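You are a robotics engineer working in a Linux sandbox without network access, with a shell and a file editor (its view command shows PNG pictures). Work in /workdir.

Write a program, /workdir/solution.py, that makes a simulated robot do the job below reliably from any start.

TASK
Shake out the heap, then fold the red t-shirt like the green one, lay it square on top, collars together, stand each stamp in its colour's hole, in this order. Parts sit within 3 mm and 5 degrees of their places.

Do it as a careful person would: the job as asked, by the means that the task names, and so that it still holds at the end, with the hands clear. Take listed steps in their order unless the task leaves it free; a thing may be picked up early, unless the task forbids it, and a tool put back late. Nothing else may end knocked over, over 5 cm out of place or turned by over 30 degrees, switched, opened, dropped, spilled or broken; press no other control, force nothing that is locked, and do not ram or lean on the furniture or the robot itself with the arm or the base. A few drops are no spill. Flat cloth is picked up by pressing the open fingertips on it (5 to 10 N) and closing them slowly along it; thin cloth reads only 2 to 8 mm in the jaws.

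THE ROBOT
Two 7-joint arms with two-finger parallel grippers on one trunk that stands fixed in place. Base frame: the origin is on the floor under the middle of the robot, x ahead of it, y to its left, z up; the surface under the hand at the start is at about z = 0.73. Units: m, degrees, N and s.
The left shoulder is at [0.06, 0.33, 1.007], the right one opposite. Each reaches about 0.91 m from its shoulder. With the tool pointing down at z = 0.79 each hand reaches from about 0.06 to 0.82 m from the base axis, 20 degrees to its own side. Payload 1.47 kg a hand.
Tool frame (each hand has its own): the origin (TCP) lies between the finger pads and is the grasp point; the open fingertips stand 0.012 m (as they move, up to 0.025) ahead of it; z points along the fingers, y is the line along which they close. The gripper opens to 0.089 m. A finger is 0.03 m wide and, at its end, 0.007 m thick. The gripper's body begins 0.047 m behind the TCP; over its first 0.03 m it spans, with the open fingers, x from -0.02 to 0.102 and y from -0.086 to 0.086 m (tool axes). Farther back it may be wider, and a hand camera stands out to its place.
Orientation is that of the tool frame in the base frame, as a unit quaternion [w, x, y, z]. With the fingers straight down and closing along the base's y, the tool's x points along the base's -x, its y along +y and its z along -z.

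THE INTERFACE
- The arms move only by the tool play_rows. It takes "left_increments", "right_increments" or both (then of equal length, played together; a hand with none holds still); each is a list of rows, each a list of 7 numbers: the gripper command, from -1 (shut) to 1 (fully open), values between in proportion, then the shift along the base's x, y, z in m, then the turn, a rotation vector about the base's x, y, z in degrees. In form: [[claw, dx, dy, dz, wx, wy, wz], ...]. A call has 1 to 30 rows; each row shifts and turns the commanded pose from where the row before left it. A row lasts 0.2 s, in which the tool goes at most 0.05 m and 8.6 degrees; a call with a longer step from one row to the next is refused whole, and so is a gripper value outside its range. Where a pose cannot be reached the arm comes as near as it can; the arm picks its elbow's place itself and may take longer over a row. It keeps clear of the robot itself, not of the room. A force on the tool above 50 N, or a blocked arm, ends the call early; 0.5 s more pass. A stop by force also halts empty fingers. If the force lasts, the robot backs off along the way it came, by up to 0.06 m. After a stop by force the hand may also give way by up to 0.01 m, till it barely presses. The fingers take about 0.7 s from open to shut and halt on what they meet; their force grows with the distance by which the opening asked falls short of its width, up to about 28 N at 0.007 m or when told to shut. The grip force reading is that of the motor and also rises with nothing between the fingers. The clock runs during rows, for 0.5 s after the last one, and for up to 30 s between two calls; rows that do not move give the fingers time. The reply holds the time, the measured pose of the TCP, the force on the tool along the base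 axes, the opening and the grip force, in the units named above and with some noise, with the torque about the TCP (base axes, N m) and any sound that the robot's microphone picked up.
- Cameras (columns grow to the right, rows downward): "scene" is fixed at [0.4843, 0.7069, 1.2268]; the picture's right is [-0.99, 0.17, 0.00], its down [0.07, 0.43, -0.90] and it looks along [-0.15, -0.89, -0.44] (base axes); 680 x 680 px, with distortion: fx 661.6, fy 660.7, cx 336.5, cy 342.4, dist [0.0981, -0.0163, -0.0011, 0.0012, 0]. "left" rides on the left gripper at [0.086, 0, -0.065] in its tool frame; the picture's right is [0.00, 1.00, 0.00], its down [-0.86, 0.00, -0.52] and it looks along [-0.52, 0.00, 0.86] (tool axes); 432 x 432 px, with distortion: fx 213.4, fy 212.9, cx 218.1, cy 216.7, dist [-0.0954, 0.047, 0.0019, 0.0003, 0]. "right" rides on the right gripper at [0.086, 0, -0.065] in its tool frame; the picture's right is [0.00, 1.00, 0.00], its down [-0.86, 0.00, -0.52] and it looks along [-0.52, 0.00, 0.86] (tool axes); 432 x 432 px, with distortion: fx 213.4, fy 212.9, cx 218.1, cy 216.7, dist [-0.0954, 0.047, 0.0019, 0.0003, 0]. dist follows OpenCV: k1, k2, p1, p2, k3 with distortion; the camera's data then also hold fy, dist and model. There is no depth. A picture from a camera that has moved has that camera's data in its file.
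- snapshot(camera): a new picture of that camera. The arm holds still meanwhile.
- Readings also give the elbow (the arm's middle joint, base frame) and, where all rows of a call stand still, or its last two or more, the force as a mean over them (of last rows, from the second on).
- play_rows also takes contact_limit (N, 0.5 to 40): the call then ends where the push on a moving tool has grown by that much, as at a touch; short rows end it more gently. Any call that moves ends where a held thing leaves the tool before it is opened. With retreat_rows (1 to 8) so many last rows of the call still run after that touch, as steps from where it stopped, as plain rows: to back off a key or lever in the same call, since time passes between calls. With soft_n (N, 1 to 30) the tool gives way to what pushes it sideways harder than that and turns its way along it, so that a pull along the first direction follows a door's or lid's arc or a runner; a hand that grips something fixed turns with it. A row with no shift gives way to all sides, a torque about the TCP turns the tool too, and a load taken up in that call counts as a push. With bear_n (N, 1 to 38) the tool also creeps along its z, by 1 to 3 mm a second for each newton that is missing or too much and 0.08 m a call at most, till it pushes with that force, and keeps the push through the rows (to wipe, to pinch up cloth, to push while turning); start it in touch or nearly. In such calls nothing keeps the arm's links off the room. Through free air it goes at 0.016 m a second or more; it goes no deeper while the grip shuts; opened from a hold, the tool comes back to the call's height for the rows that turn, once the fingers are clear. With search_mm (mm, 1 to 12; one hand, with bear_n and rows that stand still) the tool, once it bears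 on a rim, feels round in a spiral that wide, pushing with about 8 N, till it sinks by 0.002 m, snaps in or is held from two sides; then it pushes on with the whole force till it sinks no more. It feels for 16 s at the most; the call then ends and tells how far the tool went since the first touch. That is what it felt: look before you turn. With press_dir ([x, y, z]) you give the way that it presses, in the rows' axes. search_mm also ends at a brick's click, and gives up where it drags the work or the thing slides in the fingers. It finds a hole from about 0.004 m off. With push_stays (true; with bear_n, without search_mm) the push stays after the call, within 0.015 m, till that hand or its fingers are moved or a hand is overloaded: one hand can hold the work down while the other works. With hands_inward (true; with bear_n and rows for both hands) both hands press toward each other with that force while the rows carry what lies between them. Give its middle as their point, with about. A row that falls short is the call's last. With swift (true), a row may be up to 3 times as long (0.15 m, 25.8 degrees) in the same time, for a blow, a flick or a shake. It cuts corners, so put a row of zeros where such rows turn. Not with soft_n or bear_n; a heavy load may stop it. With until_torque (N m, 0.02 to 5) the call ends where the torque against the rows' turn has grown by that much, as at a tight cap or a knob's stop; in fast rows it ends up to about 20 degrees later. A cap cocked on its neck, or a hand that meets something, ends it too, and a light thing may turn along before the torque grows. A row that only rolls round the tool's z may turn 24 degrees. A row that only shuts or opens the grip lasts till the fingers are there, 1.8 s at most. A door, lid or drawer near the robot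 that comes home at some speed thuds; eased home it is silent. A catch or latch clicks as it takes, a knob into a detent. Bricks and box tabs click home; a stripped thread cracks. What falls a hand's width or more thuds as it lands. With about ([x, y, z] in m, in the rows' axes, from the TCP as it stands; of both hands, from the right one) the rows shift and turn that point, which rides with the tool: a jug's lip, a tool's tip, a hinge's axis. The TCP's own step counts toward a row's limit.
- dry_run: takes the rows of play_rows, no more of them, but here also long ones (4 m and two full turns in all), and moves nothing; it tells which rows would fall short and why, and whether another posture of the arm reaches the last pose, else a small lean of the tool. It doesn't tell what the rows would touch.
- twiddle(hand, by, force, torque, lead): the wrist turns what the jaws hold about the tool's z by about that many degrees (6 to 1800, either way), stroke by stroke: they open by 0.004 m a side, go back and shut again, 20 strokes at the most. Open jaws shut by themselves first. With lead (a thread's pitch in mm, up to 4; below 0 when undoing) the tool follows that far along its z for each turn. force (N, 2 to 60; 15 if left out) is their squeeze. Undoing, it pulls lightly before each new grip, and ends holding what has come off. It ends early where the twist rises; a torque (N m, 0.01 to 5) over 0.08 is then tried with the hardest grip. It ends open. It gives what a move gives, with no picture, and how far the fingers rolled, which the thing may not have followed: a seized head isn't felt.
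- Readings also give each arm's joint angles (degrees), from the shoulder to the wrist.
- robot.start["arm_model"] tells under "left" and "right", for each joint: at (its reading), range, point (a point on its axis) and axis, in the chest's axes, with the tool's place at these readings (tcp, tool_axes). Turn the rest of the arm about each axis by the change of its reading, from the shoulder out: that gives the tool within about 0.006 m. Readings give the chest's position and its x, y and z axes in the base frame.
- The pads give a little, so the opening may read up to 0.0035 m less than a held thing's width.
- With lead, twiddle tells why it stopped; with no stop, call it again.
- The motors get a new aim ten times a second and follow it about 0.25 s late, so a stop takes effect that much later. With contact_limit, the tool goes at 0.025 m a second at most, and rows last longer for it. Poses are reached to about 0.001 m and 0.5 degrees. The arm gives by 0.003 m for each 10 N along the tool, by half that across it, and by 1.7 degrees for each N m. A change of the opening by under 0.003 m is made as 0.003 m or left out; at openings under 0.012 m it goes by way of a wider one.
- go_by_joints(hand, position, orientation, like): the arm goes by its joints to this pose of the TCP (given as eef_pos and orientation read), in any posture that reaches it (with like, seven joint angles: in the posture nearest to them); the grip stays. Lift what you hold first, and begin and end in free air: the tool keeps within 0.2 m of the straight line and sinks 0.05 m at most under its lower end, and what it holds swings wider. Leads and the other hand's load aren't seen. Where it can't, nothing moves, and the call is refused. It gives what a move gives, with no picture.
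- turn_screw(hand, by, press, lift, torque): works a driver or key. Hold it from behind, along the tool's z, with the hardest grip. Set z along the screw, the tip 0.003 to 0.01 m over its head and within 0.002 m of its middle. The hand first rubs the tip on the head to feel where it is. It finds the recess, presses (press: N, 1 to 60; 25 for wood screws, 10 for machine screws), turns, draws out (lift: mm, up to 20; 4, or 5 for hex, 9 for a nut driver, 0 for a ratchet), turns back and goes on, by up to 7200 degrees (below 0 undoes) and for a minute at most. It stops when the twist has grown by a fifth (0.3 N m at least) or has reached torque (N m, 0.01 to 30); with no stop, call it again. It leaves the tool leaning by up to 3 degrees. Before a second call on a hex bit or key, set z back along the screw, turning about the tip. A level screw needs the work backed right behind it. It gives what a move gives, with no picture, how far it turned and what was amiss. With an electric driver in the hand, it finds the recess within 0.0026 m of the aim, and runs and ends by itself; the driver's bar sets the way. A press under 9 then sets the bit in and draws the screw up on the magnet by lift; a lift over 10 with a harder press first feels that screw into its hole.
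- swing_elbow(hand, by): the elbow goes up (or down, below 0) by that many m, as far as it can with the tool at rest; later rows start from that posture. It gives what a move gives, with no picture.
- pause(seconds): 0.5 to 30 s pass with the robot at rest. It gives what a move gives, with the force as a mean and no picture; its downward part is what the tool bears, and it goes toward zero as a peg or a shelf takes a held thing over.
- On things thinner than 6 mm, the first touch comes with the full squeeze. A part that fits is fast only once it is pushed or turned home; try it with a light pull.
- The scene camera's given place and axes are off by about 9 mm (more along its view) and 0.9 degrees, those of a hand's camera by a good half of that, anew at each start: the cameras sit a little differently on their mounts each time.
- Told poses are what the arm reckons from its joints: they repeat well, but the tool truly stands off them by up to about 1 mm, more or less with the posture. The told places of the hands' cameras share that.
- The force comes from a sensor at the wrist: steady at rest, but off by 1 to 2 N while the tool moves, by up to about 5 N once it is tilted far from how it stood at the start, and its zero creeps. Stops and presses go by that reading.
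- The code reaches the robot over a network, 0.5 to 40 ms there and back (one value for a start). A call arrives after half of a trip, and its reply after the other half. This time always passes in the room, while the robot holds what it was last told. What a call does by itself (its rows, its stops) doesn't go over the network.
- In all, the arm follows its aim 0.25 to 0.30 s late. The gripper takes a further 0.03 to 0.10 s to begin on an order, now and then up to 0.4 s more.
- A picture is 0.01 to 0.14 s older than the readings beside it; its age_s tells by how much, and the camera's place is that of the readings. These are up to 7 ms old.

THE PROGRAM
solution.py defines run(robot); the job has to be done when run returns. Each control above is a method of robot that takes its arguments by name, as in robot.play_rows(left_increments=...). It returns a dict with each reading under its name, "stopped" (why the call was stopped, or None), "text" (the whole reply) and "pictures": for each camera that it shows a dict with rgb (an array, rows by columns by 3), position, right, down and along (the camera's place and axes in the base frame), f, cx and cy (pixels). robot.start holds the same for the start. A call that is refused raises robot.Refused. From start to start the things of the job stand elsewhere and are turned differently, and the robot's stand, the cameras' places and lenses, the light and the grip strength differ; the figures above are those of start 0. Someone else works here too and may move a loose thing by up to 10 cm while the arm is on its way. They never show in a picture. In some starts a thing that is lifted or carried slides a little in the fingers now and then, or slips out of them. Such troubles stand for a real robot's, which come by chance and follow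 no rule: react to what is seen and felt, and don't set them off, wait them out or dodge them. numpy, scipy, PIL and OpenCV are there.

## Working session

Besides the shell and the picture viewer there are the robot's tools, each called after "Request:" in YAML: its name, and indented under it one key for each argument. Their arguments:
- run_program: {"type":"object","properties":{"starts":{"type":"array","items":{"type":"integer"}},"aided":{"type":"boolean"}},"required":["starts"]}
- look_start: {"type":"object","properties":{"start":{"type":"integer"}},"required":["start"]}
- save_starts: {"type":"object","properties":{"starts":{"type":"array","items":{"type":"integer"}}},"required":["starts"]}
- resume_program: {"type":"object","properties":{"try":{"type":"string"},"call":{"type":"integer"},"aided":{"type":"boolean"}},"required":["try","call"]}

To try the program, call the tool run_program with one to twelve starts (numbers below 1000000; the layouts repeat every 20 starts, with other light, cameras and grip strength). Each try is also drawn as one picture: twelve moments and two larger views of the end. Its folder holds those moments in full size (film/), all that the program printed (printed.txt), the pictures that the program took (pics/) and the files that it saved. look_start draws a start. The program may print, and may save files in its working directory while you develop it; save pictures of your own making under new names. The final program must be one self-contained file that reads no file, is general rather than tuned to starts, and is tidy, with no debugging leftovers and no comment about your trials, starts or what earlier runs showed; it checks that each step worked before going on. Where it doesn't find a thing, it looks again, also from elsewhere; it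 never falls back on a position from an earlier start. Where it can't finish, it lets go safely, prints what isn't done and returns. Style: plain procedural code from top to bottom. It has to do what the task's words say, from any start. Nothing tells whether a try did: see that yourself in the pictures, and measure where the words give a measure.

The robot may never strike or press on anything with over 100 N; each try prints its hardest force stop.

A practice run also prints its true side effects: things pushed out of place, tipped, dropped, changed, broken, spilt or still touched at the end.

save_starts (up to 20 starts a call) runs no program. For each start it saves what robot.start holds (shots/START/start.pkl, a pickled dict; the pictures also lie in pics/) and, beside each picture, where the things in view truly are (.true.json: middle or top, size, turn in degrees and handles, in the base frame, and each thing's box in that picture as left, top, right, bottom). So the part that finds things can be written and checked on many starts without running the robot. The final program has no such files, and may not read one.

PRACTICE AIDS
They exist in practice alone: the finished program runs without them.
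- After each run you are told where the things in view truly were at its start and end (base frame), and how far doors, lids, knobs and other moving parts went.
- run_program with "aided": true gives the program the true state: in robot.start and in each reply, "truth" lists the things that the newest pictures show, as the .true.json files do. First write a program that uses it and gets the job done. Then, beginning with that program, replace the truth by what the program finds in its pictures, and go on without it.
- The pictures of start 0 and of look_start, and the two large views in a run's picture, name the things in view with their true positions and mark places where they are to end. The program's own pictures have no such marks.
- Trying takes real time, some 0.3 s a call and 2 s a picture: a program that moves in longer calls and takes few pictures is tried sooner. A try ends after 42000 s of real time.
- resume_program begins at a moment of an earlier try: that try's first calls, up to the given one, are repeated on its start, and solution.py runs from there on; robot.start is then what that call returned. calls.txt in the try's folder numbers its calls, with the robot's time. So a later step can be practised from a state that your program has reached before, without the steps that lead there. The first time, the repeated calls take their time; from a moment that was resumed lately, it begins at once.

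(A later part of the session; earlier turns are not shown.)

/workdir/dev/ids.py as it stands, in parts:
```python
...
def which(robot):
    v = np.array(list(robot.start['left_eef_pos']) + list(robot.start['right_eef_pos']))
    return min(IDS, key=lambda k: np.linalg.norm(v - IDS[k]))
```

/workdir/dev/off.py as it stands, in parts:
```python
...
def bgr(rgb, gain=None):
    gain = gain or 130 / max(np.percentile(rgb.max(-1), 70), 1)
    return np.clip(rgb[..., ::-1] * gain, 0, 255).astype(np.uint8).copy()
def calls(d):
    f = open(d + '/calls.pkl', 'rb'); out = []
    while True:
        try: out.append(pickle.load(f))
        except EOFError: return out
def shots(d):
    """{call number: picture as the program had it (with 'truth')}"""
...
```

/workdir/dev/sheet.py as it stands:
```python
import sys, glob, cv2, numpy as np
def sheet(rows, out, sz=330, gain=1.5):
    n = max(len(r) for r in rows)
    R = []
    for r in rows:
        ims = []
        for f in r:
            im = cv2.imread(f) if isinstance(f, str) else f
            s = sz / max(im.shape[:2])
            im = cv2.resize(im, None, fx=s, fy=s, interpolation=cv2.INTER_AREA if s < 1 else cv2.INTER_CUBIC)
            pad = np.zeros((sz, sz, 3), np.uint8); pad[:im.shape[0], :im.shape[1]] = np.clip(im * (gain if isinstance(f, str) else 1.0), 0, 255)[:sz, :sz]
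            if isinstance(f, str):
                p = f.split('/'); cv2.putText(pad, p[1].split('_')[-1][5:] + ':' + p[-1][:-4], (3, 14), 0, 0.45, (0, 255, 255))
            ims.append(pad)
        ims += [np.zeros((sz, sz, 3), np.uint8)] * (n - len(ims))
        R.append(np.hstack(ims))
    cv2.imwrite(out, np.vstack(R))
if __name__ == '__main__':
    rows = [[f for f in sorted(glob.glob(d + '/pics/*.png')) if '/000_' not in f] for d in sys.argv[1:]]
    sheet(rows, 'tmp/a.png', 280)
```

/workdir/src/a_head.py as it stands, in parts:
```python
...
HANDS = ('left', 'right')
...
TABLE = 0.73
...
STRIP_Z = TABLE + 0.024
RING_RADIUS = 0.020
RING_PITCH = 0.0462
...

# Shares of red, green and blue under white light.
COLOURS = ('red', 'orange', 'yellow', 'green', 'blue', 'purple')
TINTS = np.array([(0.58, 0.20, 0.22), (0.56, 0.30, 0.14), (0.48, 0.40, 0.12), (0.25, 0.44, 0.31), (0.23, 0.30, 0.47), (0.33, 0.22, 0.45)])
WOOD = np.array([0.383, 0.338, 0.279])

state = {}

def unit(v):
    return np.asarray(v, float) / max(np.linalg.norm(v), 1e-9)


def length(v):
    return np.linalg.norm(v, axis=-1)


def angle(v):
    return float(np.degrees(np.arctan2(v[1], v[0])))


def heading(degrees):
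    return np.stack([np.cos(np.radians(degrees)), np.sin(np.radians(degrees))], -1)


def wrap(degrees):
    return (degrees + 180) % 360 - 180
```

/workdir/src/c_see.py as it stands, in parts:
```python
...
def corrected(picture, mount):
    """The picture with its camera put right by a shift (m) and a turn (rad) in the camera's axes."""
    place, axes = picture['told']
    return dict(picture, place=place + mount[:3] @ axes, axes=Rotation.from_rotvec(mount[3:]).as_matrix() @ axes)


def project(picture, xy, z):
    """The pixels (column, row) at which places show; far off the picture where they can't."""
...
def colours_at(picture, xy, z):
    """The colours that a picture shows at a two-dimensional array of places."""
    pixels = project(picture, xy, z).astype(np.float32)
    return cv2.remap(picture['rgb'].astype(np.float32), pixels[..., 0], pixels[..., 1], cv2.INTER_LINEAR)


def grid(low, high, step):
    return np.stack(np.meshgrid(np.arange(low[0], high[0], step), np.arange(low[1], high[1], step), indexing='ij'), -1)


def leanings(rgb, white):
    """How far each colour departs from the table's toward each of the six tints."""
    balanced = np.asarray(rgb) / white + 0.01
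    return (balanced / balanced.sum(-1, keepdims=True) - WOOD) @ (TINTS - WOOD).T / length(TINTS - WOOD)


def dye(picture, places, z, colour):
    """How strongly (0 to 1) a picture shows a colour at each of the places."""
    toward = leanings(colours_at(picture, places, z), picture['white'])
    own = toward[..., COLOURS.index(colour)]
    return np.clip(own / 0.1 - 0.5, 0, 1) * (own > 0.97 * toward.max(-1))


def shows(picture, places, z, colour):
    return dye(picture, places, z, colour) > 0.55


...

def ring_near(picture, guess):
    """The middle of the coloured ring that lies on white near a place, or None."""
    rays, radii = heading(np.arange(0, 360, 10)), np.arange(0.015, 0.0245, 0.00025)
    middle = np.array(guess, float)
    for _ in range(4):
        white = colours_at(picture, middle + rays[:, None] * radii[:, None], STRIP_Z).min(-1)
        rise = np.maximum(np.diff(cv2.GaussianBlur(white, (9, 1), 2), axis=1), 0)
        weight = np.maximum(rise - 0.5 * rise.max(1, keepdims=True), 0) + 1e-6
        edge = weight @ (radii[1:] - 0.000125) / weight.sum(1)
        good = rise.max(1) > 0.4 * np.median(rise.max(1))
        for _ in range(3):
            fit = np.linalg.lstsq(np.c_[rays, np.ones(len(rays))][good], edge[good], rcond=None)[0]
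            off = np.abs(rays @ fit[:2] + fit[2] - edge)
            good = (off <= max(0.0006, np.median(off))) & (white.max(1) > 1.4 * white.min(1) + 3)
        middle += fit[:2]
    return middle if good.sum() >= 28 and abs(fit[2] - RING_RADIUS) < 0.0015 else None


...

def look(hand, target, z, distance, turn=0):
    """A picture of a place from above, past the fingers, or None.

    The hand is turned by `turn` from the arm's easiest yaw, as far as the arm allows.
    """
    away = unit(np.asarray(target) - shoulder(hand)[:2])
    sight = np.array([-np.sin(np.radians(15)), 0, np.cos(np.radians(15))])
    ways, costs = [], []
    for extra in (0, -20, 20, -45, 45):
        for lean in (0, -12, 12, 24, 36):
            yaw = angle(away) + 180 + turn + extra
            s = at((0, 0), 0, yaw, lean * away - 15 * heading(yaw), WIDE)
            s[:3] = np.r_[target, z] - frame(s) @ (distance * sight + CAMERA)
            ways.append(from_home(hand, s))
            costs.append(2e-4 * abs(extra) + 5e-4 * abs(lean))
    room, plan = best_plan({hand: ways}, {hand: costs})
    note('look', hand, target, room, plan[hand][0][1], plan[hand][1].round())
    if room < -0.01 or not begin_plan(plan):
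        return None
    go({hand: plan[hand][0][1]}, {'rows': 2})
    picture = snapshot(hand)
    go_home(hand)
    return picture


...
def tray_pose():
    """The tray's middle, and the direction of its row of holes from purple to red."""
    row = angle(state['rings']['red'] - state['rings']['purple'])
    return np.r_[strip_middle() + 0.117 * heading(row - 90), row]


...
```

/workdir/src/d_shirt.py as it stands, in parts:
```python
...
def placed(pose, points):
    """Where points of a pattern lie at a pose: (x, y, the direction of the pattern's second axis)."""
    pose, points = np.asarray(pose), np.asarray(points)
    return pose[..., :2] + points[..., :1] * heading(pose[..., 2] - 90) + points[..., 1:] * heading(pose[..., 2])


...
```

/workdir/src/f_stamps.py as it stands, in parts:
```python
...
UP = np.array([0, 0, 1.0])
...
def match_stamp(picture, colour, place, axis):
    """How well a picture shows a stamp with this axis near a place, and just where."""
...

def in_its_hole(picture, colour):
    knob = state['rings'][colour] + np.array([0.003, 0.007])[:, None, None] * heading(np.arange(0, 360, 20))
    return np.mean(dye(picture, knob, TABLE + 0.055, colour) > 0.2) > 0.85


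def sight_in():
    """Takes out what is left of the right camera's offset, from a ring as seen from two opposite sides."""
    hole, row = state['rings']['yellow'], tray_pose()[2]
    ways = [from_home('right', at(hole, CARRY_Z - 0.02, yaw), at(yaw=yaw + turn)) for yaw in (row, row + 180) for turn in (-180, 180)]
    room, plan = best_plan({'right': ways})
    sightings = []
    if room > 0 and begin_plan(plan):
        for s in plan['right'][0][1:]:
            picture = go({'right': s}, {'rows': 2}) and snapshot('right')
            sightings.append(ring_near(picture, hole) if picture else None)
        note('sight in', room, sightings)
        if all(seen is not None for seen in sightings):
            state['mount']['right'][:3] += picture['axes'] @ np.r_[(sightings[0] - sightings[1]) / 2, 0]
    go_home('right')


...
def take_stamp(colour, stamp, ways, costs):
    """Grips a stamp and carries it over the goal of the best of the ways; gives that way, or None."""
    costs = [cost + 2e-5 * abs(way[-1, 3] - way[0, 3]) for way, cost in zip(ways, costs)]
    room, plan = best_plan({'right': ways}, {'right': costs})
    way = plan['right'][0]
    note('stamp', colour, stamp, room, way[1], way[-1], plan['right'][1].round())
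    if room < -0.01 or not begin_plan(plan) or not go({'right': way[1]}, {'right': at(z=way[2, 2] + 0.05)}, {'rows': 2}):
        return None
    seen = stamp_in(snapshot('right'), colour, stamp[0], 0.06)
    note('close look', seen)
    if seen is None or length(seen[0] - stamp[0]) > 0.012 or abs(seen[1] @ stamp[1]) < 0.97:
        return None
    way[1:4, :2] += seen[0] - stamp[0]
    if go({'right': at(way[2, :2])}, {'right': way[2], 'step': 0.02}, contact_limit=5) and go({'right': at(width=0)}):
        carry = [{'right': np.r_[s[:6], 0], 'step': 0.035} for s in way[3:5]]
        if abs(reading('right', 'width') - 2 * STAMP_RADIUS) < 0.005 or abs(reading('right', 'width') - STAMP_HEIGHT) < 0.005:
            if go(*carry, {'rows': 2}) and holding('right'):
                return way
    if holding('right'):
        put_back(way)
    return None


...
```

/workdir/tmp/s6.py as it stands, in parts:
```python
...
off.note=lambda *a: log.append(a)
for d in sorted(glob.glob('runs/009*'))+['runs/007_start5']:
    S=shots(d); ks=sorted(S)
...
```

View /workdir/tmp/a.png

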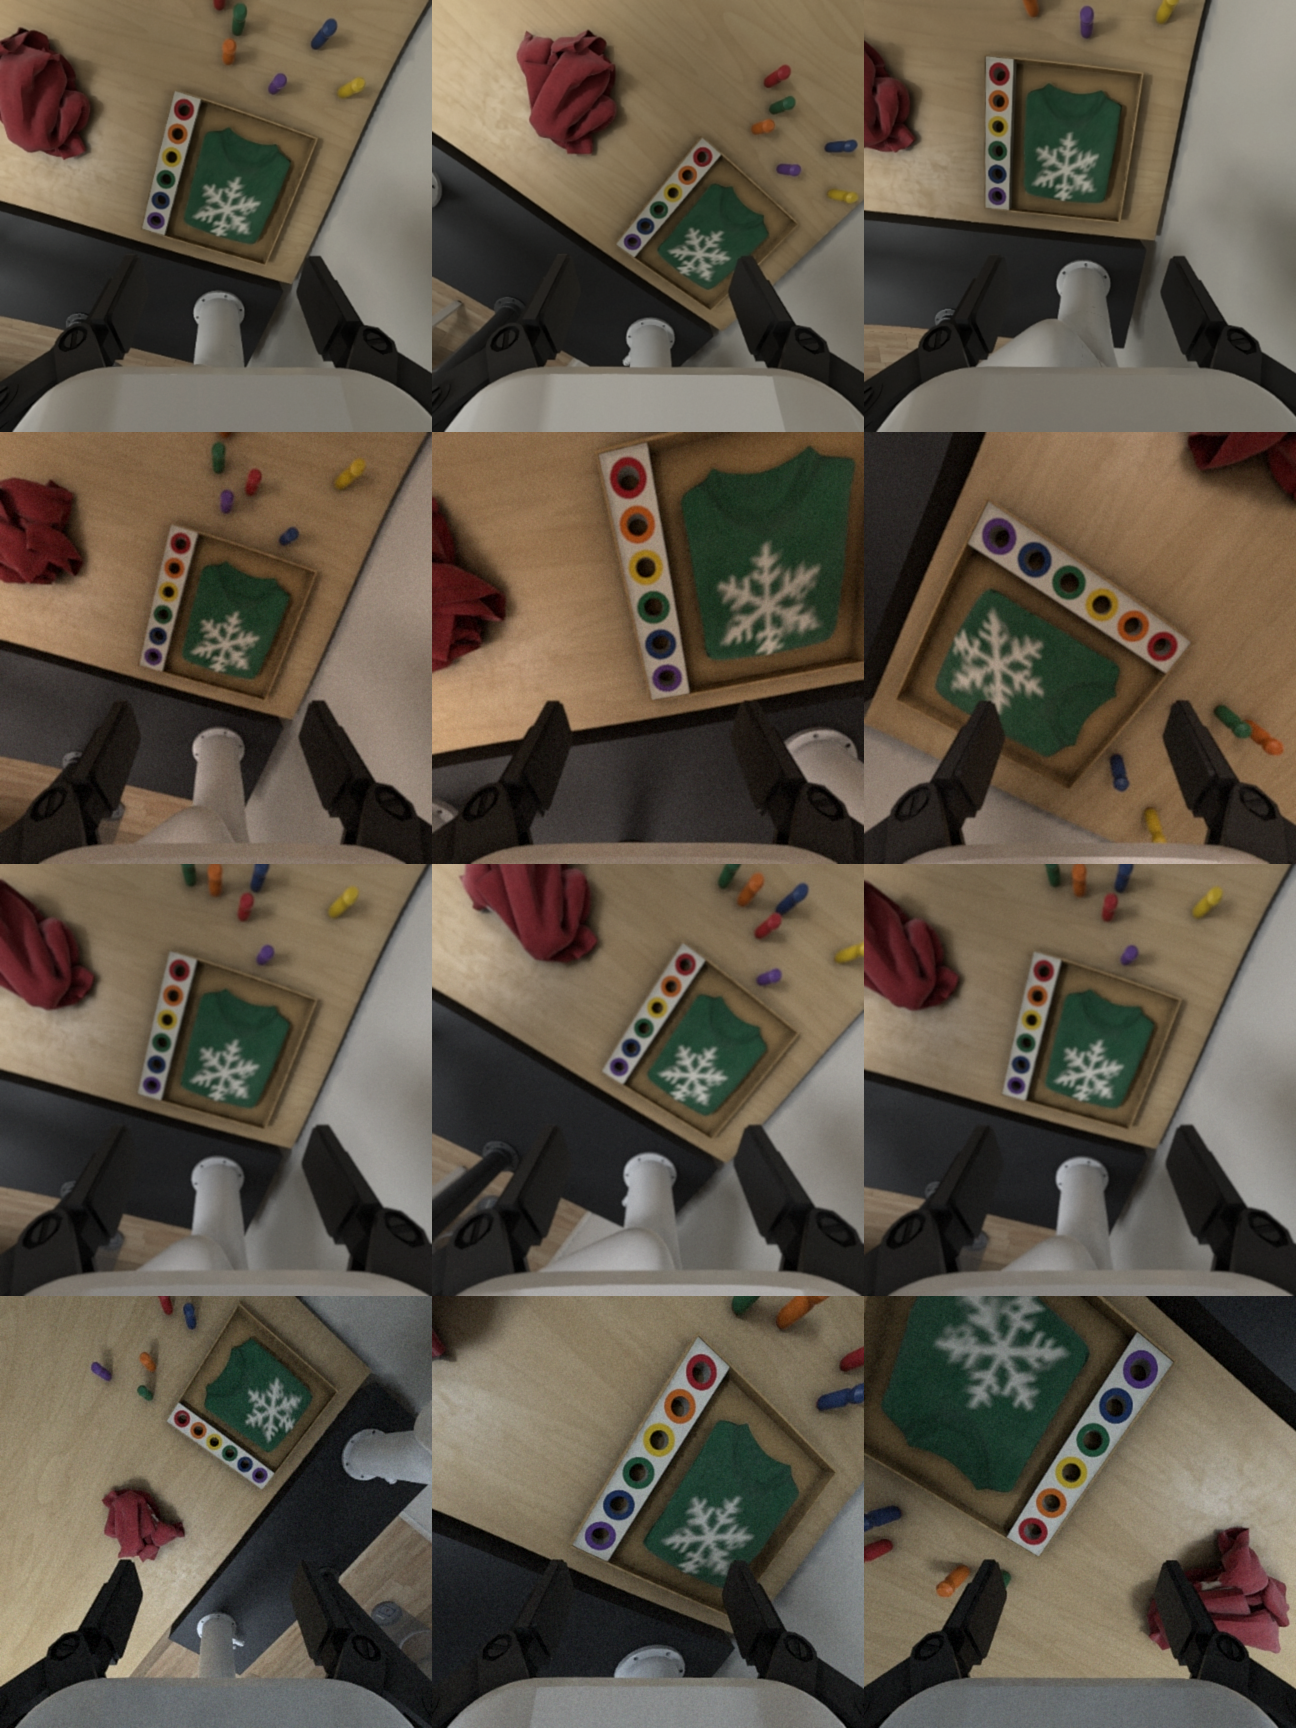

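```bash
cd /workdir && python3 - <<'E'
s=open('src/c_see.py').read()
a=s.index("def ring_near"); b=s.index("def look(")
s=s[:a]+'''def ring_scores(picture, around, span, step, blur):
    """For the places near a place: how much whiter it is just outside a ring about them than inside it."""
    reach = step * round(0.025 / step)
    off = (length(grid((-reach, -reach), (reach + step / 2,) * 2, step)) - RING_RADIUS) / blur
    edge = off * np.exp(-off ** 2 / 2) * (off < (reach - RING_RADIUS) / blur)
    edge /= np.where(edge > 0, edge[edge > 0].sum(), -edge[edge < 0].sum())
    places = grid(np.array(around) - span - reach, np.array(around) + span + reach, step)
    view = colours_at(picture, places, STRIP_Z)
    scores = cv2.filter2D(np.sqrt(view.min(-1) / max(np.percentile(view.min(-1), 98), 1)), -1, edge)
    scores[cv2.erode(view.max(-1), np.ones(edge.shape)) == 0] = 0
    inner = slice(len(edge) // 2, -(len(edge) // 2))
    return places[inner, inner], scores[inner, inner]


def ring_near(picture, guess):
    """The middle of the coloured ring that lies on white near a place, or None."""
    places, scores = ring_scores(picture, guess, 0.012, 0.0004, 0.0012)
    weights = np.maximum(scores - 0.85 * scores.max(), 0) + 1e-12
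    middle = np.average(places.reshape(-1, 2), 0, weights.ravel())
    rays = np.array([RING_RADIUS - 0.003, RING_RADIUS + 0.003])[:, None, None] * heading(np.arange(0, 360, 2))
    inside, outside = colours_at(picture, middle + rays, STRIP_Z).min(-1).reshape(2, 18, 10).mean(-1)
    return middle if np.sum(outside > 1.15 * inside + 1) >= 15 else None


def find_rings(picture, around, span):
    """The row of six rings near a place: {colour: middle} and the strip's white, or None."""
    step = 0.002
    places, scores = ring_scores(picture, around, span, step, 0.002)
    peaks = np.argwhere((scores == cv2.dilate(scores, np.ones((11, 11)))) & (scores > 0.05))
    best, row = 0.05, None
    for a in peaks:
        for b in peaks[np.abs(length(peaks - a) * step / (5 * RING_PITCH) - 1) < 0.09]:
            cells = np.linspace(a, b, 6)
            weakest = map_coordinates(scores, cells.T, order=1).min()
            if weakest > best:
                best, row = weakest, places[0, 0] + cells * step
    if row is None or sum(ring_near(picture, middle) is not None for middle in row) < 4:
        return None
    between = (row[1:] + row[:-1])[:, None] / 2 + np.outer((-0.014, 0.014), heading(angle(row[-1] - row[0]) + 90))
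    white = np.median(colours_at(picture, between, STRIP_Z), (0, 1))
    tints = np.median(colours_at(picture, row[:, None] + 0.016 * heading(np.arange(0, 360, 20)), STRIP_Z), 1)
    order = linear_sum_assignment(leanings(tints, white).T, maximize=True)[1]
    return dict(zip(COLOURS, row[order])), white


'''+s[b:]
open('src/c_see.py','w').write(s)
E
cat > tmp/s9.py <<'E'
import sys,re; sys.path[:0]=['dev','tmp']
import off
from off import *
for d in sorted(glob.glob('runs/009*')+glob.glob('runs/010*')):
    S=shots(d); ks=sorted(S); k=int(d.split('start')[1]); dy=-0.2*(k%20==13)
    T=np.array([(0.482-0.046*i,-0.128+dy) for i in range(6)])
    first=next((i+1 for i,c in enumerate(calls(d)) if 'contact_limit' in c[1]),999)
    out=[]
    for h in HANDS:
        pics=[corrected(S[n],np.zeros(6)) for n in ks if S[n]['cam']==h and n<first and S[n]['place'][2]>0.97 and S[n]['place'][0]<0.5]
        if not pics: continue
        pics=pics[-5:] if k in (30,) else [p for p in pics][:10]
        sight=[];miss=0;ws=[]
        for p in pics:
            f=find_rings(p,T.mean(0),0.3)
            if not f: miss+=1; continue
            ws.append(f[1]/f[1].sum())
            if length(np.array(list(f[0].values()))-T).max()>0.03: print('BAD ORDER',d)
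            for i,g in enumerate(f[0].values()):
                m=ring_near(p,g)
                if m is not None: sight.append((p,i,project(p,m,STRIP_Z)))
        def errors(g):
            o=[project(corrected(p,g[:6]),g[6+2*i:8+2*i],STRIP_Z)-px for p,i,px in sight]
            return np.r_[np.ravel(o),0.4*g[:6]/np.repeat([0.005,0.008],3)]
        fit=least_squares(errors,np.r_[np.zeros(6),T.ravel()],x_scale=0.001)
        e=1000*(fit.x[6:].reshape(6,2)-T)
        out.append('%s %d/%d miss %d res %.2f m %s e %s %s w%.3f'%(h[0],len(sight),6*len(pics),miss,np.std(fit.fun),(1000*fit.x[:3]).round(1),e[0].round(1),e[-1].round(1),np.std(ws,0).max()))
    print(d[5:],*out,sep=' | ')
E
python3 tmp/s9.py
```

```text
009_start0 | l 30/30 miss 0 res 0.13 m [-0.5 -2.9 -7.1] e [-0.2  0.5] [0.3 0.2] w0.001 | r 36/36 miss 0 res 0.11 m [-2.3  2.7 -2.6] e [-0.9  2.2] [-0.8  2. ] w0.000
009_start1 | l 30/30 miss 0 res 0.17 m [ 0.8 -3.  -3.5] e [-0.9 -1. ] [-0.4 -0.6] w0.001 | r 36/36 miss 0 res 0.11 m [-1.9  1.3  8.3] e [-0.5  0.5] [-0.7  0.4] w0.001
009_start10 | l 30/30 miss 0 res 0.12 m [4.8 0.6 4.4] e [-0.3  0.3] [-0.  0.] w0.002 | r 36/36 miss 0 res 0.12 m [ 5.1 -1.9 -2.2] e [-1.2 -1.2] [-1. -1.] w0.001
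009_start13 | l 30/30 miss 0 res 0.11 m [-5.6 -3.9  1.5] e [0.1 0.3] [0.5 0.1] w0.001 | r 42/42 miss 0 res 0.08 m [2.4 1.7 3.6] e [-0.8  0.2] [-0.2  0.1] w0.002
009_start15 | l 30/30 miss 0 res 0.11 m [-3.1 -2.3  4.6] e [0.  0.4] [0.4 0.4] w0.002 | r 42/42 miss 0 res 0.15 m [ 3.5 -0.1 -9. ] e [0.6 0.5] [0.6 0.4] w0.001
009_start2 | l 30/30 miss 0 res 0.10 m [ 1.  -0.   6.8] e [-0.3  0.5] [-0.   0.1] w0.001 | r 36/36 miss 0 res 0.13 m [6.8 5.4 2.5] e [-0.9 -0.4] [-1.  -0.4] w0.001
009_start4 | l 30/30 miss 0 res 0.07 m [ 2.6 -1.6 -2.2] e [-1.   0.4] [-1.   0.3] w0.002 | r 36/36 miss 0 res 0.12 m [-3.4  2.2  7.3] e [-1.1 -0.9] [-1.1 -0.9] w0.000
009_start5 | l 30/30 miss 0 res 0.13 m [1.3 1.7 7.2] e [-0.9  1.7] [-0.6  0.9] w0.002 | r 36/36 miss 0 res 0.13 m [-6.6  3.2  1.8] e [-1.4 -0.6] [-1.  -1.1] w0.001
009_start6 | l 30/30 miss 0 res 0.17 m [-6.6 -1.9 -0.6] e [-0.3  1.1] [0.3 0.7] w0.002 | r 36/36 miss 0 res 0.10 m [-1.6  3.8 -2.2] e [-0.8  0.5] [-0.9  0.5] w0.001
009_start7 | l 30/30 miss 0 res 0.13 m [-5.6 -3.7 -3.3] e [-0.3  1.5] [-0.1  1.3] w0.002 | r 36/36 miss 0 res 0.14 m [-0.6 -3.1  2.7] e [-1.4 -0.3] [-0.9 -0.1] w0.001
009_start8 | l 30/30 miss 0 res 0.14 m [ 3.7  5.4 -4. ] e [-0.2  0.1] [-0.1  0. ] w0.002 | r 36/36 miss 0 res 0.16 m [  2.8  -9.6 -10.1] e [ 1.4 -0.8] [ 1.3 -1.1] w0.001
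009_start9 | l 30/30 miss 0 res 0.10 m [ 3.4 -2.7  0.4] e [-1.  -1.1] [-0.8 -0.6] w0.002 | r 36/36 miss 0 res 0.09 m [ 2.   3.2 -3.4] e [1.2 0.4] [1.  0.2] w0.000
010_start21 | r 54/54 miss 0 res 0.12 m [-1.6  6.2 -7.6] e [-5.3 -1.9] [-3.7 -0.6] w0.001
010_start22 | l 30/30 miss 0 res 0.11 m [-0.1 -1.1 -8.4] e [-0.3  0.1] [0.1 0.2] w0.001 | r 42/42 miss 0 res 0.12 m [-2.2 -0.2 -5.4] e [-1.4  0.7] [-0.5  0.7] w0.001
010_start23 | l 30/30 miss 0 res 0.09 m [-1.1  3.5  5.2] e [-0.2  0.3] [-0.1  0.1] w0.001 | r 60/60 miss 0 res 0.09 m [-2.   1.1 -0. ] e [-1.7 -0.5] [-1.5 -0.3] w0.001
010_start24 | l 60/60 miss 0 res 0.17 m [ -0.1  -3.2 -11.2] e [ 0.4 -0.1] [0.6 0.3] w0.002 | r 48/48 miss 0 res 0.13 m [ 1.8 -0.9 -7.4] e [ 0.8 -0.1] [1.3 0.1] w0.001
010_start26 | l 30/30 miss 0 res 0.10 m [3.  2.  2.4] e [0.  0.5] [0.2 0.6] w0.001 | r 42/42 miss 0 res 0.15 m [-2.1  2.  -4.4] e [0.5 0.9] [0.8 1.1] w0.000
010_start27 | l 30/30 miss 0 res 0.14 m [1.2 1.7 4.9] e [-1.   1.2] [-0.9  1.2] w0.001 | r 42/42 miss 0 res 0.11 m [ 0.1 -3.2  4.2] e [-1.4  1.4] [-1.1  1. ] w0.001
010_start29 | l 30/30 miss 0 res 0.09 m [5.3 0.8 6.1] e [0.2 0.4] [0.1 0.1] w0.001 | r 42/42 miss 0 res 0.08 m [-0.7 -1.  -4.3] e [0.7 1.3] [0.9 1.1] w0.001
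010_start30 | r 30/30 miss 0 res 0.09 m [ 1.3 -1.  -3.8] e [0.2 0.4] [0.1 0.8] w0.001
010_start32 | l 30/30 miss 0 res 0.24 m [-1.   2.3  9. ] e [ 0.3 -0.9] [0.2 0.1] w0.001 | r 42/42 miss 0 res 0.12 m [ 4.4  3.  -1.3] e [-1.2 -0.3] [-0.5 -0.8] w0.001
010_start34 | l 30/30 miss 0 res 0.09 m [ 6.5 -1.1 -0.7] e [ 0.2 -0.5] [-0.1 -0.6] w0.002 | r 42/42 miss 0 res 0.12 m [-1.5 -2.8 -4.7] e [-0.7 -0.1] [-0.2 -0.2] w0.001
010_start53 | l 30/30 miss 0 res 0.12 m [-1.   1.9 -0.5] e [ 0.1 -0.1] [-0.2  1.2] w0.001 | r 48/48 miss 0 res 0.14 m [-4.  -2.8 -7.3] e [-0.5  0.8] [0.  1.1] w0.001
010_start8 | l 30/30 miss 0 res 0.11 m [ 3.8  4.8 -3.8] e [-0.5 -0.2] [-0.2 -0.6] w0.001 | r 42/42 miss 0 res 0.15 m [ 3.1 -9.6 -9.9] e [ 1.3 -0.9] [ 1.3 -0.9] w0.001
```

```bash
cd /workdir && cat > tmp/s10.py <<'E'
import sys,re; sys.path[:0]=['dev','tmp']
import off
from off import *
R={(c,f):[] for c in COLOURS for f in (0,1)}; card=[]
for d in sorted(glob.glob('runs/009*')+glob.glob('runs/010*')):
    S=shots(d)
    for n,p in S.items():
        if p['cam']!='right' or p['white'] is None or not p['rings'] or p['place'][2]<1.1 or p['place'][0]>0.45: continue
        if 'gift tray' not in p['truth']: continue
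        f=find_rings(p,np.mean(list(p['rings'].values()),0),0.2)
        if not f: print('no rings',d,n); continue
        p['white']=f[1]
        for c,g in f[0].items():
            t=p['truth'].get(c+' peg stamp'); m=ring_near(p,g); g=g if m is None else m
            filled_=int(t is not None and length(t['centre'][:2]-g)<0.008)
            knob = g + np.array([0.002,0.004,0.006])[:, None, None] * heading(np.arange(0, 360, 20))
            k=colours_at(p,knob,TABLE+0.055); ring=colours_at(p,g+0.016*heading(np.arange(0,360,20))[None],STRIP_Z)
            R[c,filled_].append((dye(p,knob,TABLE+0.055,c).mean(), np.percentile(k.max(-1),20)/np.median(ring.max(-1))))
        state['rings']=f[0]
        pl=placed(tray_pose(),grid((-0.08,0.12),(0.13,0.145),0.004))
        card.append(np.percentile(leanings(colours_at(p,pl,0.74),p['white'])[...,2],[10,50,90]))
for k,v in R.items():
    v=np.array(v)
    if len(v): print(k,len(v),np.percentile(v[:,0],[0,5,50,95,100]).round(2),np.percentile(v[:,1],[0,5,50,95,100]).round(2))
print(np.percentile(card,[0,50,100],axis=0))
E
python3 tmp/s10.py
```

```text
no rings runs/009_start15 53
('red', 0) 101 [0.05 0.11 0.43 0.63 0.7 ] [0.22 0.31 0.68 1.01 1.18]
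('red', 1) 20 [1. 1. 1. 1. 1.] [1.31 1.31 1.38 1.47 1.49]
('orange', 0) 99 [0.15 0.33 0.6  0.79 0.93] [0.09 0.11 0.79 0.98 0.99]
('orange', 1) 22 [1. 1. 1. 1. 1.] [1.29 1.3  1.41 1.44 1.45]
('yellow', 0) 96 [0.29 0.4  0.61 0.83 0.89] [0.08 0.09 0.45 0.94 0.97]
('yellow', 1) 25 [1. 1. 1. 1. 1.] [1.23 1.24 1.35 1.45 1.45]
('green', 0) 92 [0.   0.   0.5  0.78 0.79] [0.12 0.17 0.69 0.96 1.  ]
('green', 1) 29 [1. 1. 1. 1. 1.] [1.34 1.4  1.57 1.66 1.74]
('blue', 0) 77 [0.21 0.23 0.83 0.9  0.92] [0.15 0.19 0.86 0.99 1.02]
('blue', 1) 44 [1. 1. 1. 1. 1.] [1.36 1.45 1.64 1.76 1.79]
('purple', 0) 69 [0.36 0.46 0.67 0.81 0.82] [0.31 0.34 0.93 1.02 1.06]
('purple', 1) 52 [1. 1. 1. 1. 1.] [1.24 1.32 1.49 1.56 1.57]
[[-0.07    0.0372  0.0454]
 [ 0.0408  0.0475  0.0699]
 [ 0.052   0.0652  0.0944]]
```

```bash
cd /workdir && sed -i 's/TABLE+0.055/STRIP_Z/g; s/np.percentile(k.max(-1),20)/np.median(k.max(-1))/' tmp/s10.py && python3 tmp/s10.py; cat > tmp/s11.py <<'E'
import sys,re; sys.path[:0]=['dev','tmp']
import off
from off import *
from s2 import closes
off.note=print
r=[]
for d in ['runs/010_start29']:
    S=shots(d)
    last=None;col=None
    for line in open(d+'/log.txt'):
        m=re.match(r'  \* stamp (\w+) ',line)
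        if m: col=m.group(1)
        m=re.match(r'#(\d+) SNAP',line)
        if m: last=int(m.group(1))
        if 'close look None' in line and len(r)<2:
            p=S[last]; r.append(bgr(p['rgb'])); t=np.array(p['truth'][col+' peg stamp']['centre'][:2])
            pl=grid(t-0.06,t+0.06,0.0005); r.append(bgr(colours_at(p,pl,0.75))); r.append(np.uint8(np.stack([dye(p,pl,0.75,col)]*3,-1)*255))
            print(match_stamp(p,col,t,UP))
sheet([r],'tmp/a.png',432)
E
python3 tmp/s11.py
```

```text
no rings runs/009_start15 53
('red', 0) 101 [0.   0.   0.   0.04 0.18] [0.1  0.13 0.21 0.39 0.55]
('red', 1) 20 [0.99 0.99 1.   1.   1.  ] [1.22 1.3  1.36 1.45 1.53]
('orange', 0) 99 [0.   0.07 0.41 0.72 0.87] [0.08 0.09 0.14 0.28 0.41]
('orange', 1) 22 [1. 1. 1. 1. 1.] [1.3  1.3  1.39 1.43 1.44]
('yellow', 0) 96 [0.01 0.12 0.37 0.62 0.74] [0.06 0.08 0.13 0.23 0.35]
('yellow', 1) 25 [1. 1. 1. 1. 1.] [1.25 1.28 1.37 1.47 1.48]
('green', 0) 92 [0.   0.   0.   0.   0.02] [0.12 0.15 0.28 0.49 0.75]
('green', 1) 29 [1. 1. 1. 1. 1.] [1.4  1.45 1.61 1.71 1.8 ]
('blue', 0) 77 [0.   0.   0.   0.03 0.04] [0.11 0.16 0.29 0.52 0.74]
('blue', 1) 44 [1. 1. 1. 1. 1.] [1.27 1.36 1.5  1.67 1.72]
('purple', 0) 69 [0.   0.   0.   0.07 0.25] [0.11 0.13 0.19 0.4  0.55]
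('purple', 1) 52 [1. 1. 1. 1. 1.] [1.03 1.04 1.14 1.25 1.26]
[[-0.07    0.0372  0.0454]
 [ 0.0408  0.0475  0.0699]
 [ 0.052   0.0652  0.0944]]
(np.float32(0.64864975), array([ 0.5493, -0.2614]), array([0., 0., 1.]))
```

View /workdir/tmp/a.png

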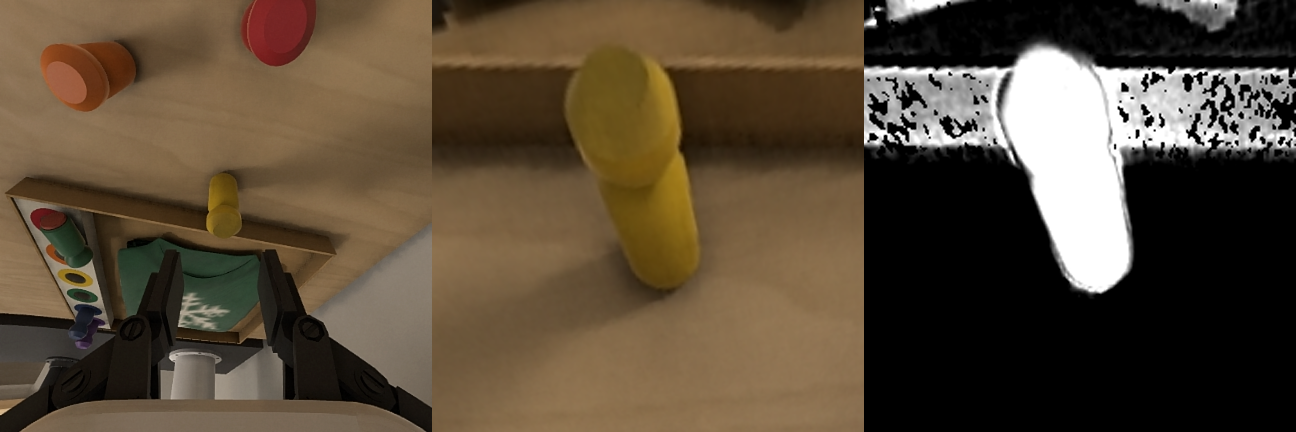

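```bash
cd /workdir && cat > tmp/s12.py <<'E'
import sys,re; sys.path[:0]=['dev','tmp']
import off
from off import *
B=np.array([unit([1,0,-1]),unit([-1,2,-1])])
def hue(rgb,w):
    b=rgb/w+0.01; v=(b/b.sum(-1,keepdims=True)-WOOD)@B.T
    return np.degrees(np.arctan2(v[...,1],v[...,0])),length(v)
R={c:[] for c in COLOURS+('card',)}
for d in sorted(glob.glob('runs/009*')+glob.glob('runs/010*')):
    S=shots(d)
    for n,p in S.items():
        if p['cam']!='right' or p['white'] is None or p['place'][2]>0.95 or p['place'][0]<0.55: continue
        for c in COLOURS:
            t=p['truth'].get(c+' peg stamp')
            if t and t['tilt']==0 and length(t['centre'][:2]-p['place'][:2])<0.13 and t['centre'][0]>0.53:
                pl=t['centre'][:2]+np.array([0.002,0.005])[:,None,None]*heading(np.arange(0,360,45))
                for z in (0.742,0.76,0.78):
                    h,m=hue(colours_at(p,pl,z),p['white']); R[c].append(np.c_[h.ravel(),m.ravel()])
        t=p['truth'].get('gift tray')
        if t:
            pl=np.array(t['centre'][:2])+grid((0.145,-0.1),(0.146,0.1),0.01)
            rgb=colours_at(p,pl,0.742); h,m=hue(rgb,p['white']); ok=rgb.max(-1)>25
            R['card'].append(np.c_[h[ok],m[ok]])
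for c,v in R.items():
    v=np.concatenate(v); v=v[v[:,1]>0.06]; c0=np.degrees(np.angle(np.exp(1j*np.radians(v[:,0])).mean()))
    hh=c0+wrap(v[:,0]-c0); med=np.median(hh); mg=np.median(v[:,1])
    print(c,len(v),np.percentile(hh,[5,10,25,50,75,90,95]).round(),np.percentile(v[:,1],[5,25,50,75,95]).round(3), (WOOD+mg*heading(med)@B).round(3))
print([angle(v) for v in (TINTS-WOOD)@B.T])
E
python3 tmp/s12.py
```

```text
red 5085 [-176. -176.  -47.  -42.  -36.  -34.  -33.] [0.074 0.193 0.237 0.281 0.317] [0.572 0.209 0.219]
orange 2832 [-176.  -26.  -15.  -12.  -10.   -9.   -8.] [0.074 0.187 0.217 0.256 0.283] [0.551 0.302 0.147]
yellow 2592 [ 19.  20.  22.  24.  26.  28. 184.] [0.074 0.161 0.19  0.212 0.231] [0.475 0.4   0.124]
green 2582 [107. 114. 125. 139. 158. 184. 184.] [0.074 0.09  0.14  0.159 0.182] [0.27  0.413 0.316]
blue 2016 [-176. -176. -169. -168. -166. -164. -162.] [0.074 0.171 0.202 0.231 0.268] [0.261 0.302 0.436]
purple 960 [-149. -145. -143. -138. -135. -132. -130.] [0.154 0.181 0.194 0.206 0.22 ] [0.333 0.233 0.434]
card 2881 [-2. -0.  2.  5.  8. 11. 12.] [0.07  0.084 0.096 0.108 0.129] [0.447 0.344 0.208]
[-43.035790899114296, -11.765612334238895, 22.757126175376833, 132.8702026717051, -169.16843660485776, -137.62206182171954]
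```

```bash
cd /workdir && python3 - <<'E'
s=open('src/a_head.py').read()
a=s.index("# Shares of red"); b=s.index("state = {}")
s=s[:a]+'''# Shares of red, green and blue under white light: the six colours, the tray's card and the table.
COLOURS = ('red', 'orange', 'yellow', 'green', 'blue', 'purple')
TINTS = np.array([(0.572, 0.209, 0.219), (0.551, 0.302, 0.147), (0.475, 0.401, 0.124), (0.270, 0.417, 0.313),
                  (0.261, 0.303, 0.436), (0.333, 0.233, 0.434), (0.447, 0.345, 0.208)])
WOOD = np.array([0.383, 0.338, 0.279])

'''+s[b:]
open('src/a_head.py','w').write(s)
s=open('src/c_see.py').read()
s=s.replace("toward each of the six tints","toward each of the tints").replace("(own > 0.97 * toward.max(-1))","(own == toward.max(-1))").replace("leanings(tints, white).T","leanings(tints, white).T[:6]")
open('src/c_see.py','w').write(s)
s=open('src/f_stamps.py').read()
a=s.index("def in_its_hole"); b=s.index("def sight_in")
s=s[:a]+'''def in_its_hole(picture, colour):
    """Tells whether a hole shows its ring's colour, and about as brightly."""
    places = state['rings'][colour] + np.array([0.003, 0.006, 0.016])[:, None, None] * heading(np.arange(0, 360, 20))
    brightness = np.median(colours_at(picture, places, STRIP_Z).max(-1), 1)
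    return shows(picture, places[:2], STRIP_Z, colour).mean() > 0.5 and brightness[0] > 0.7 * brightness[2]


'''+s[b:]
open('src/f_stamps.py','w').write(s)
E
cat > tmp/s13.py <<'E'
import sys,re; sys.path[:0]=['dev','tmp']
import off
from off import *
allv=[]
for d in sorted(glob.glob('runs/%s*'%sys.argv[1])):
    S=shots(d); cs=calls(d); out=[]
    L=open(d+'/log.txt').read().split('\n')
    for i,line in enumerate(L):
        m=re.match(r'  \* stamp (\w+) ',line)
        if m: col=m.group(1)
        m=re.match(r'#(\d+) SNAP',line)
        if m: last=int(m.group(1))
        m=re.match(r'  \* hole \[(.*?)\] \[(.*?)\]',line)
        if m:
            p=S[last]; seen=np.array(m.group(2).split(),float); new=ring_near(p,seen)
            tcp=np.array(cs[last-2][2]['right_eef_pos']); t=p['truth'][col+' peg stamp']; tray=p['truth']['gift tray']
            a=tray['yaw']+90; hole=np.array(tray['centre'][:2])+heading(a)*(2.5-COLOURS.index(col))*0.046+heading(a+90)*0.117
            inhand=1000*(np.array(t['centre'][:2])-tcp[:2]); e=1000*(seen-hole)
            dep=next((float(l.split()[-1]) for l in L[i:i+14] if '* depth' in l),0)
            out.append('%s h(%.1f %.1f) r(%.1f %.1f) n(%.1f %.1f) t%d%s'%(col[0],*inhand,*e,*(1000*(new-seen) if new is not None else (99,99)),t['tilt'],' MISS' if dep>0.01 else ''))
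            allv.append([*inhand,*e])
    if out: print(d[9:],*out,sep='|')
v=np.array(allv); print(v.mean(0),v.std(0),(v[:,:2]+v[:,2:]).mean(0),(v[:,:2]+v[:,2:]).std(0))
E
python3 tmp/s13.py 010
```

```text
start22|p h(-0.3 0.3) r(-0.5 0.9) n(-0.0 -0.0) t0|b h(2.4 0.4) r(-0.8 0.2) n(-0.0 0.0) t0|g h(0.5 0.2) r(-0.3 0.9) n(-0.1 0.0) t0|o h(2.0 0.6) r(-0.5 0.9) n(-0.1 -0.0) t1|r h(1.7 -0.4) r(-0.7 0.5) n(-0.1 -0.1) t0
start26|p h(-0.1 -0.2) r(0.2 1.3) n(0.0 -0.1) t1|g h(-0.1 0.4) r(0.7 0.9) n(-0.0 -0.0) t1|y h(-0.8 0.6) r(1.1 0.8) n(-0.2 -0.0) t0 MISS|o h(0.7 0.8) r(0.6 0.1) n(-0.1 0.0) t1|r h(0.4 0.8) r(0.2 -0.3) n(-0.1 0.0) t1 MISS|b h(0.7 -0.1) r(0.9 0.8) n(0.6 -0.0) t1 MISS
start27|p h(2.3 -0.3) r(-0.7 1.3) n(-0.1 -0.0) t1|b h(2.3 -0.3) r(-1.2 0.8) n(-0.1 0.0) t0|g h(1.6 -0.2) r(-1.2 0.6) n(-0.1 0.0) t0|y h(-1.6 -0.5) r(0.1 0.7) n(-0.2 0.0) t1|o h(2.4 -0.7) r(-0.7 1.1) n(-0.1 -0.1) t1|r h(2.2 -0.4) r(-0.7 0.2) n(-0.1 -0.0) t0
start29|p h(-0.2 0.0) r(1.2 1.5) n(0.0 -0.0) t0|b h(-0.5 0.2) r(1.8 1.3) n(-0.1 0.0) t0|o h(-0.9 -0.6) r(1.8 1.4) n(0.2 -0.2) t0|y h(-1.2 -0.2) r(1.7 1.2) n(0.0 0.0) t1
start32|p h(-0.4 -0.6) r(0.0 -0.7) n(-0.1 -0.1) t0|b h(2.9 0.1) r(-0.6 -0.9) n(-0.0 -0.0) t0 MISS|g h(3.8 -0.6) r(-0.8 -0.3) n(-0.1 -0.1) t0 MISS|y h(0.3 -1.0) r(-0.1 -0.6) n(-0.3 -0.1) t0|o h(1.5 -0.5) r(-0.5 -0.7) n(-0.2 -0.0) t1|r h(0.6 -1.1) r(0.2 -1.0) n(-0.2 -0.1) t0
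start34|p h(3.5 -0.6) r(-0.3 -0.4) n(-0.1 -0.0) t0 MISS|b h(2.5 -0.3) r(0.3 -0.4) n(-0.1 -0.1) t0 MISS|g h(3.2 0.1) r(-0.1 -0.7) n(-0.1 -0.0) t1 MISS|r h(0.2 -0.4) r(0.7 -1.3) n(-0.1 -0.0) t0|y h(0.1 0.5) r(1.2 -0.6) n(-0.1 -0.0) t0
start53|p h(2.4 0.3) r(0.4 1.2) n(-0.1 -0.0) t0 MISS|b h(2.4 0.1) r(0.6 1.5) n(-0.2 -0.0) t0 MISS|g h(1.8 0.0) r(0.7 0.8) n(-0.2 -0.0) t0|y h(0.0 0.1) r(0.7 1.0) n(-0.2 0.1) t0 MISS|o h(1.8 -0.3) r(0.6 0.4) n(-0.1 -0.0) t0|r h(2.3 0.6) r(0.2 0.6) n(-0.1 0.0) t1 MISS
start8|p h(3.5 -0.8) r(0.7 -0.7) n(-0.0 0.0) t0 MISS|b h(0.2 -0.6) r(1.2 -0.9) n(-0.1 -0.1) t1|g h(1.3 0.1) r(1.6 -1.7) n(-0.1 0.0) t0 MISS|o h(-0.1 -0.3) r(1.3 -1.9) n(-0.0 -0.0) t1|r h(0.0 0.4) r(1.8 -2.4) n(-0.0 -0.0) t1
[ 1.1    -0.1023  0.2963  0.1738] [1.3925 0.4737 0.8453 0.9937] [1.3963 0.0715] [1.1538 1.1757]
```

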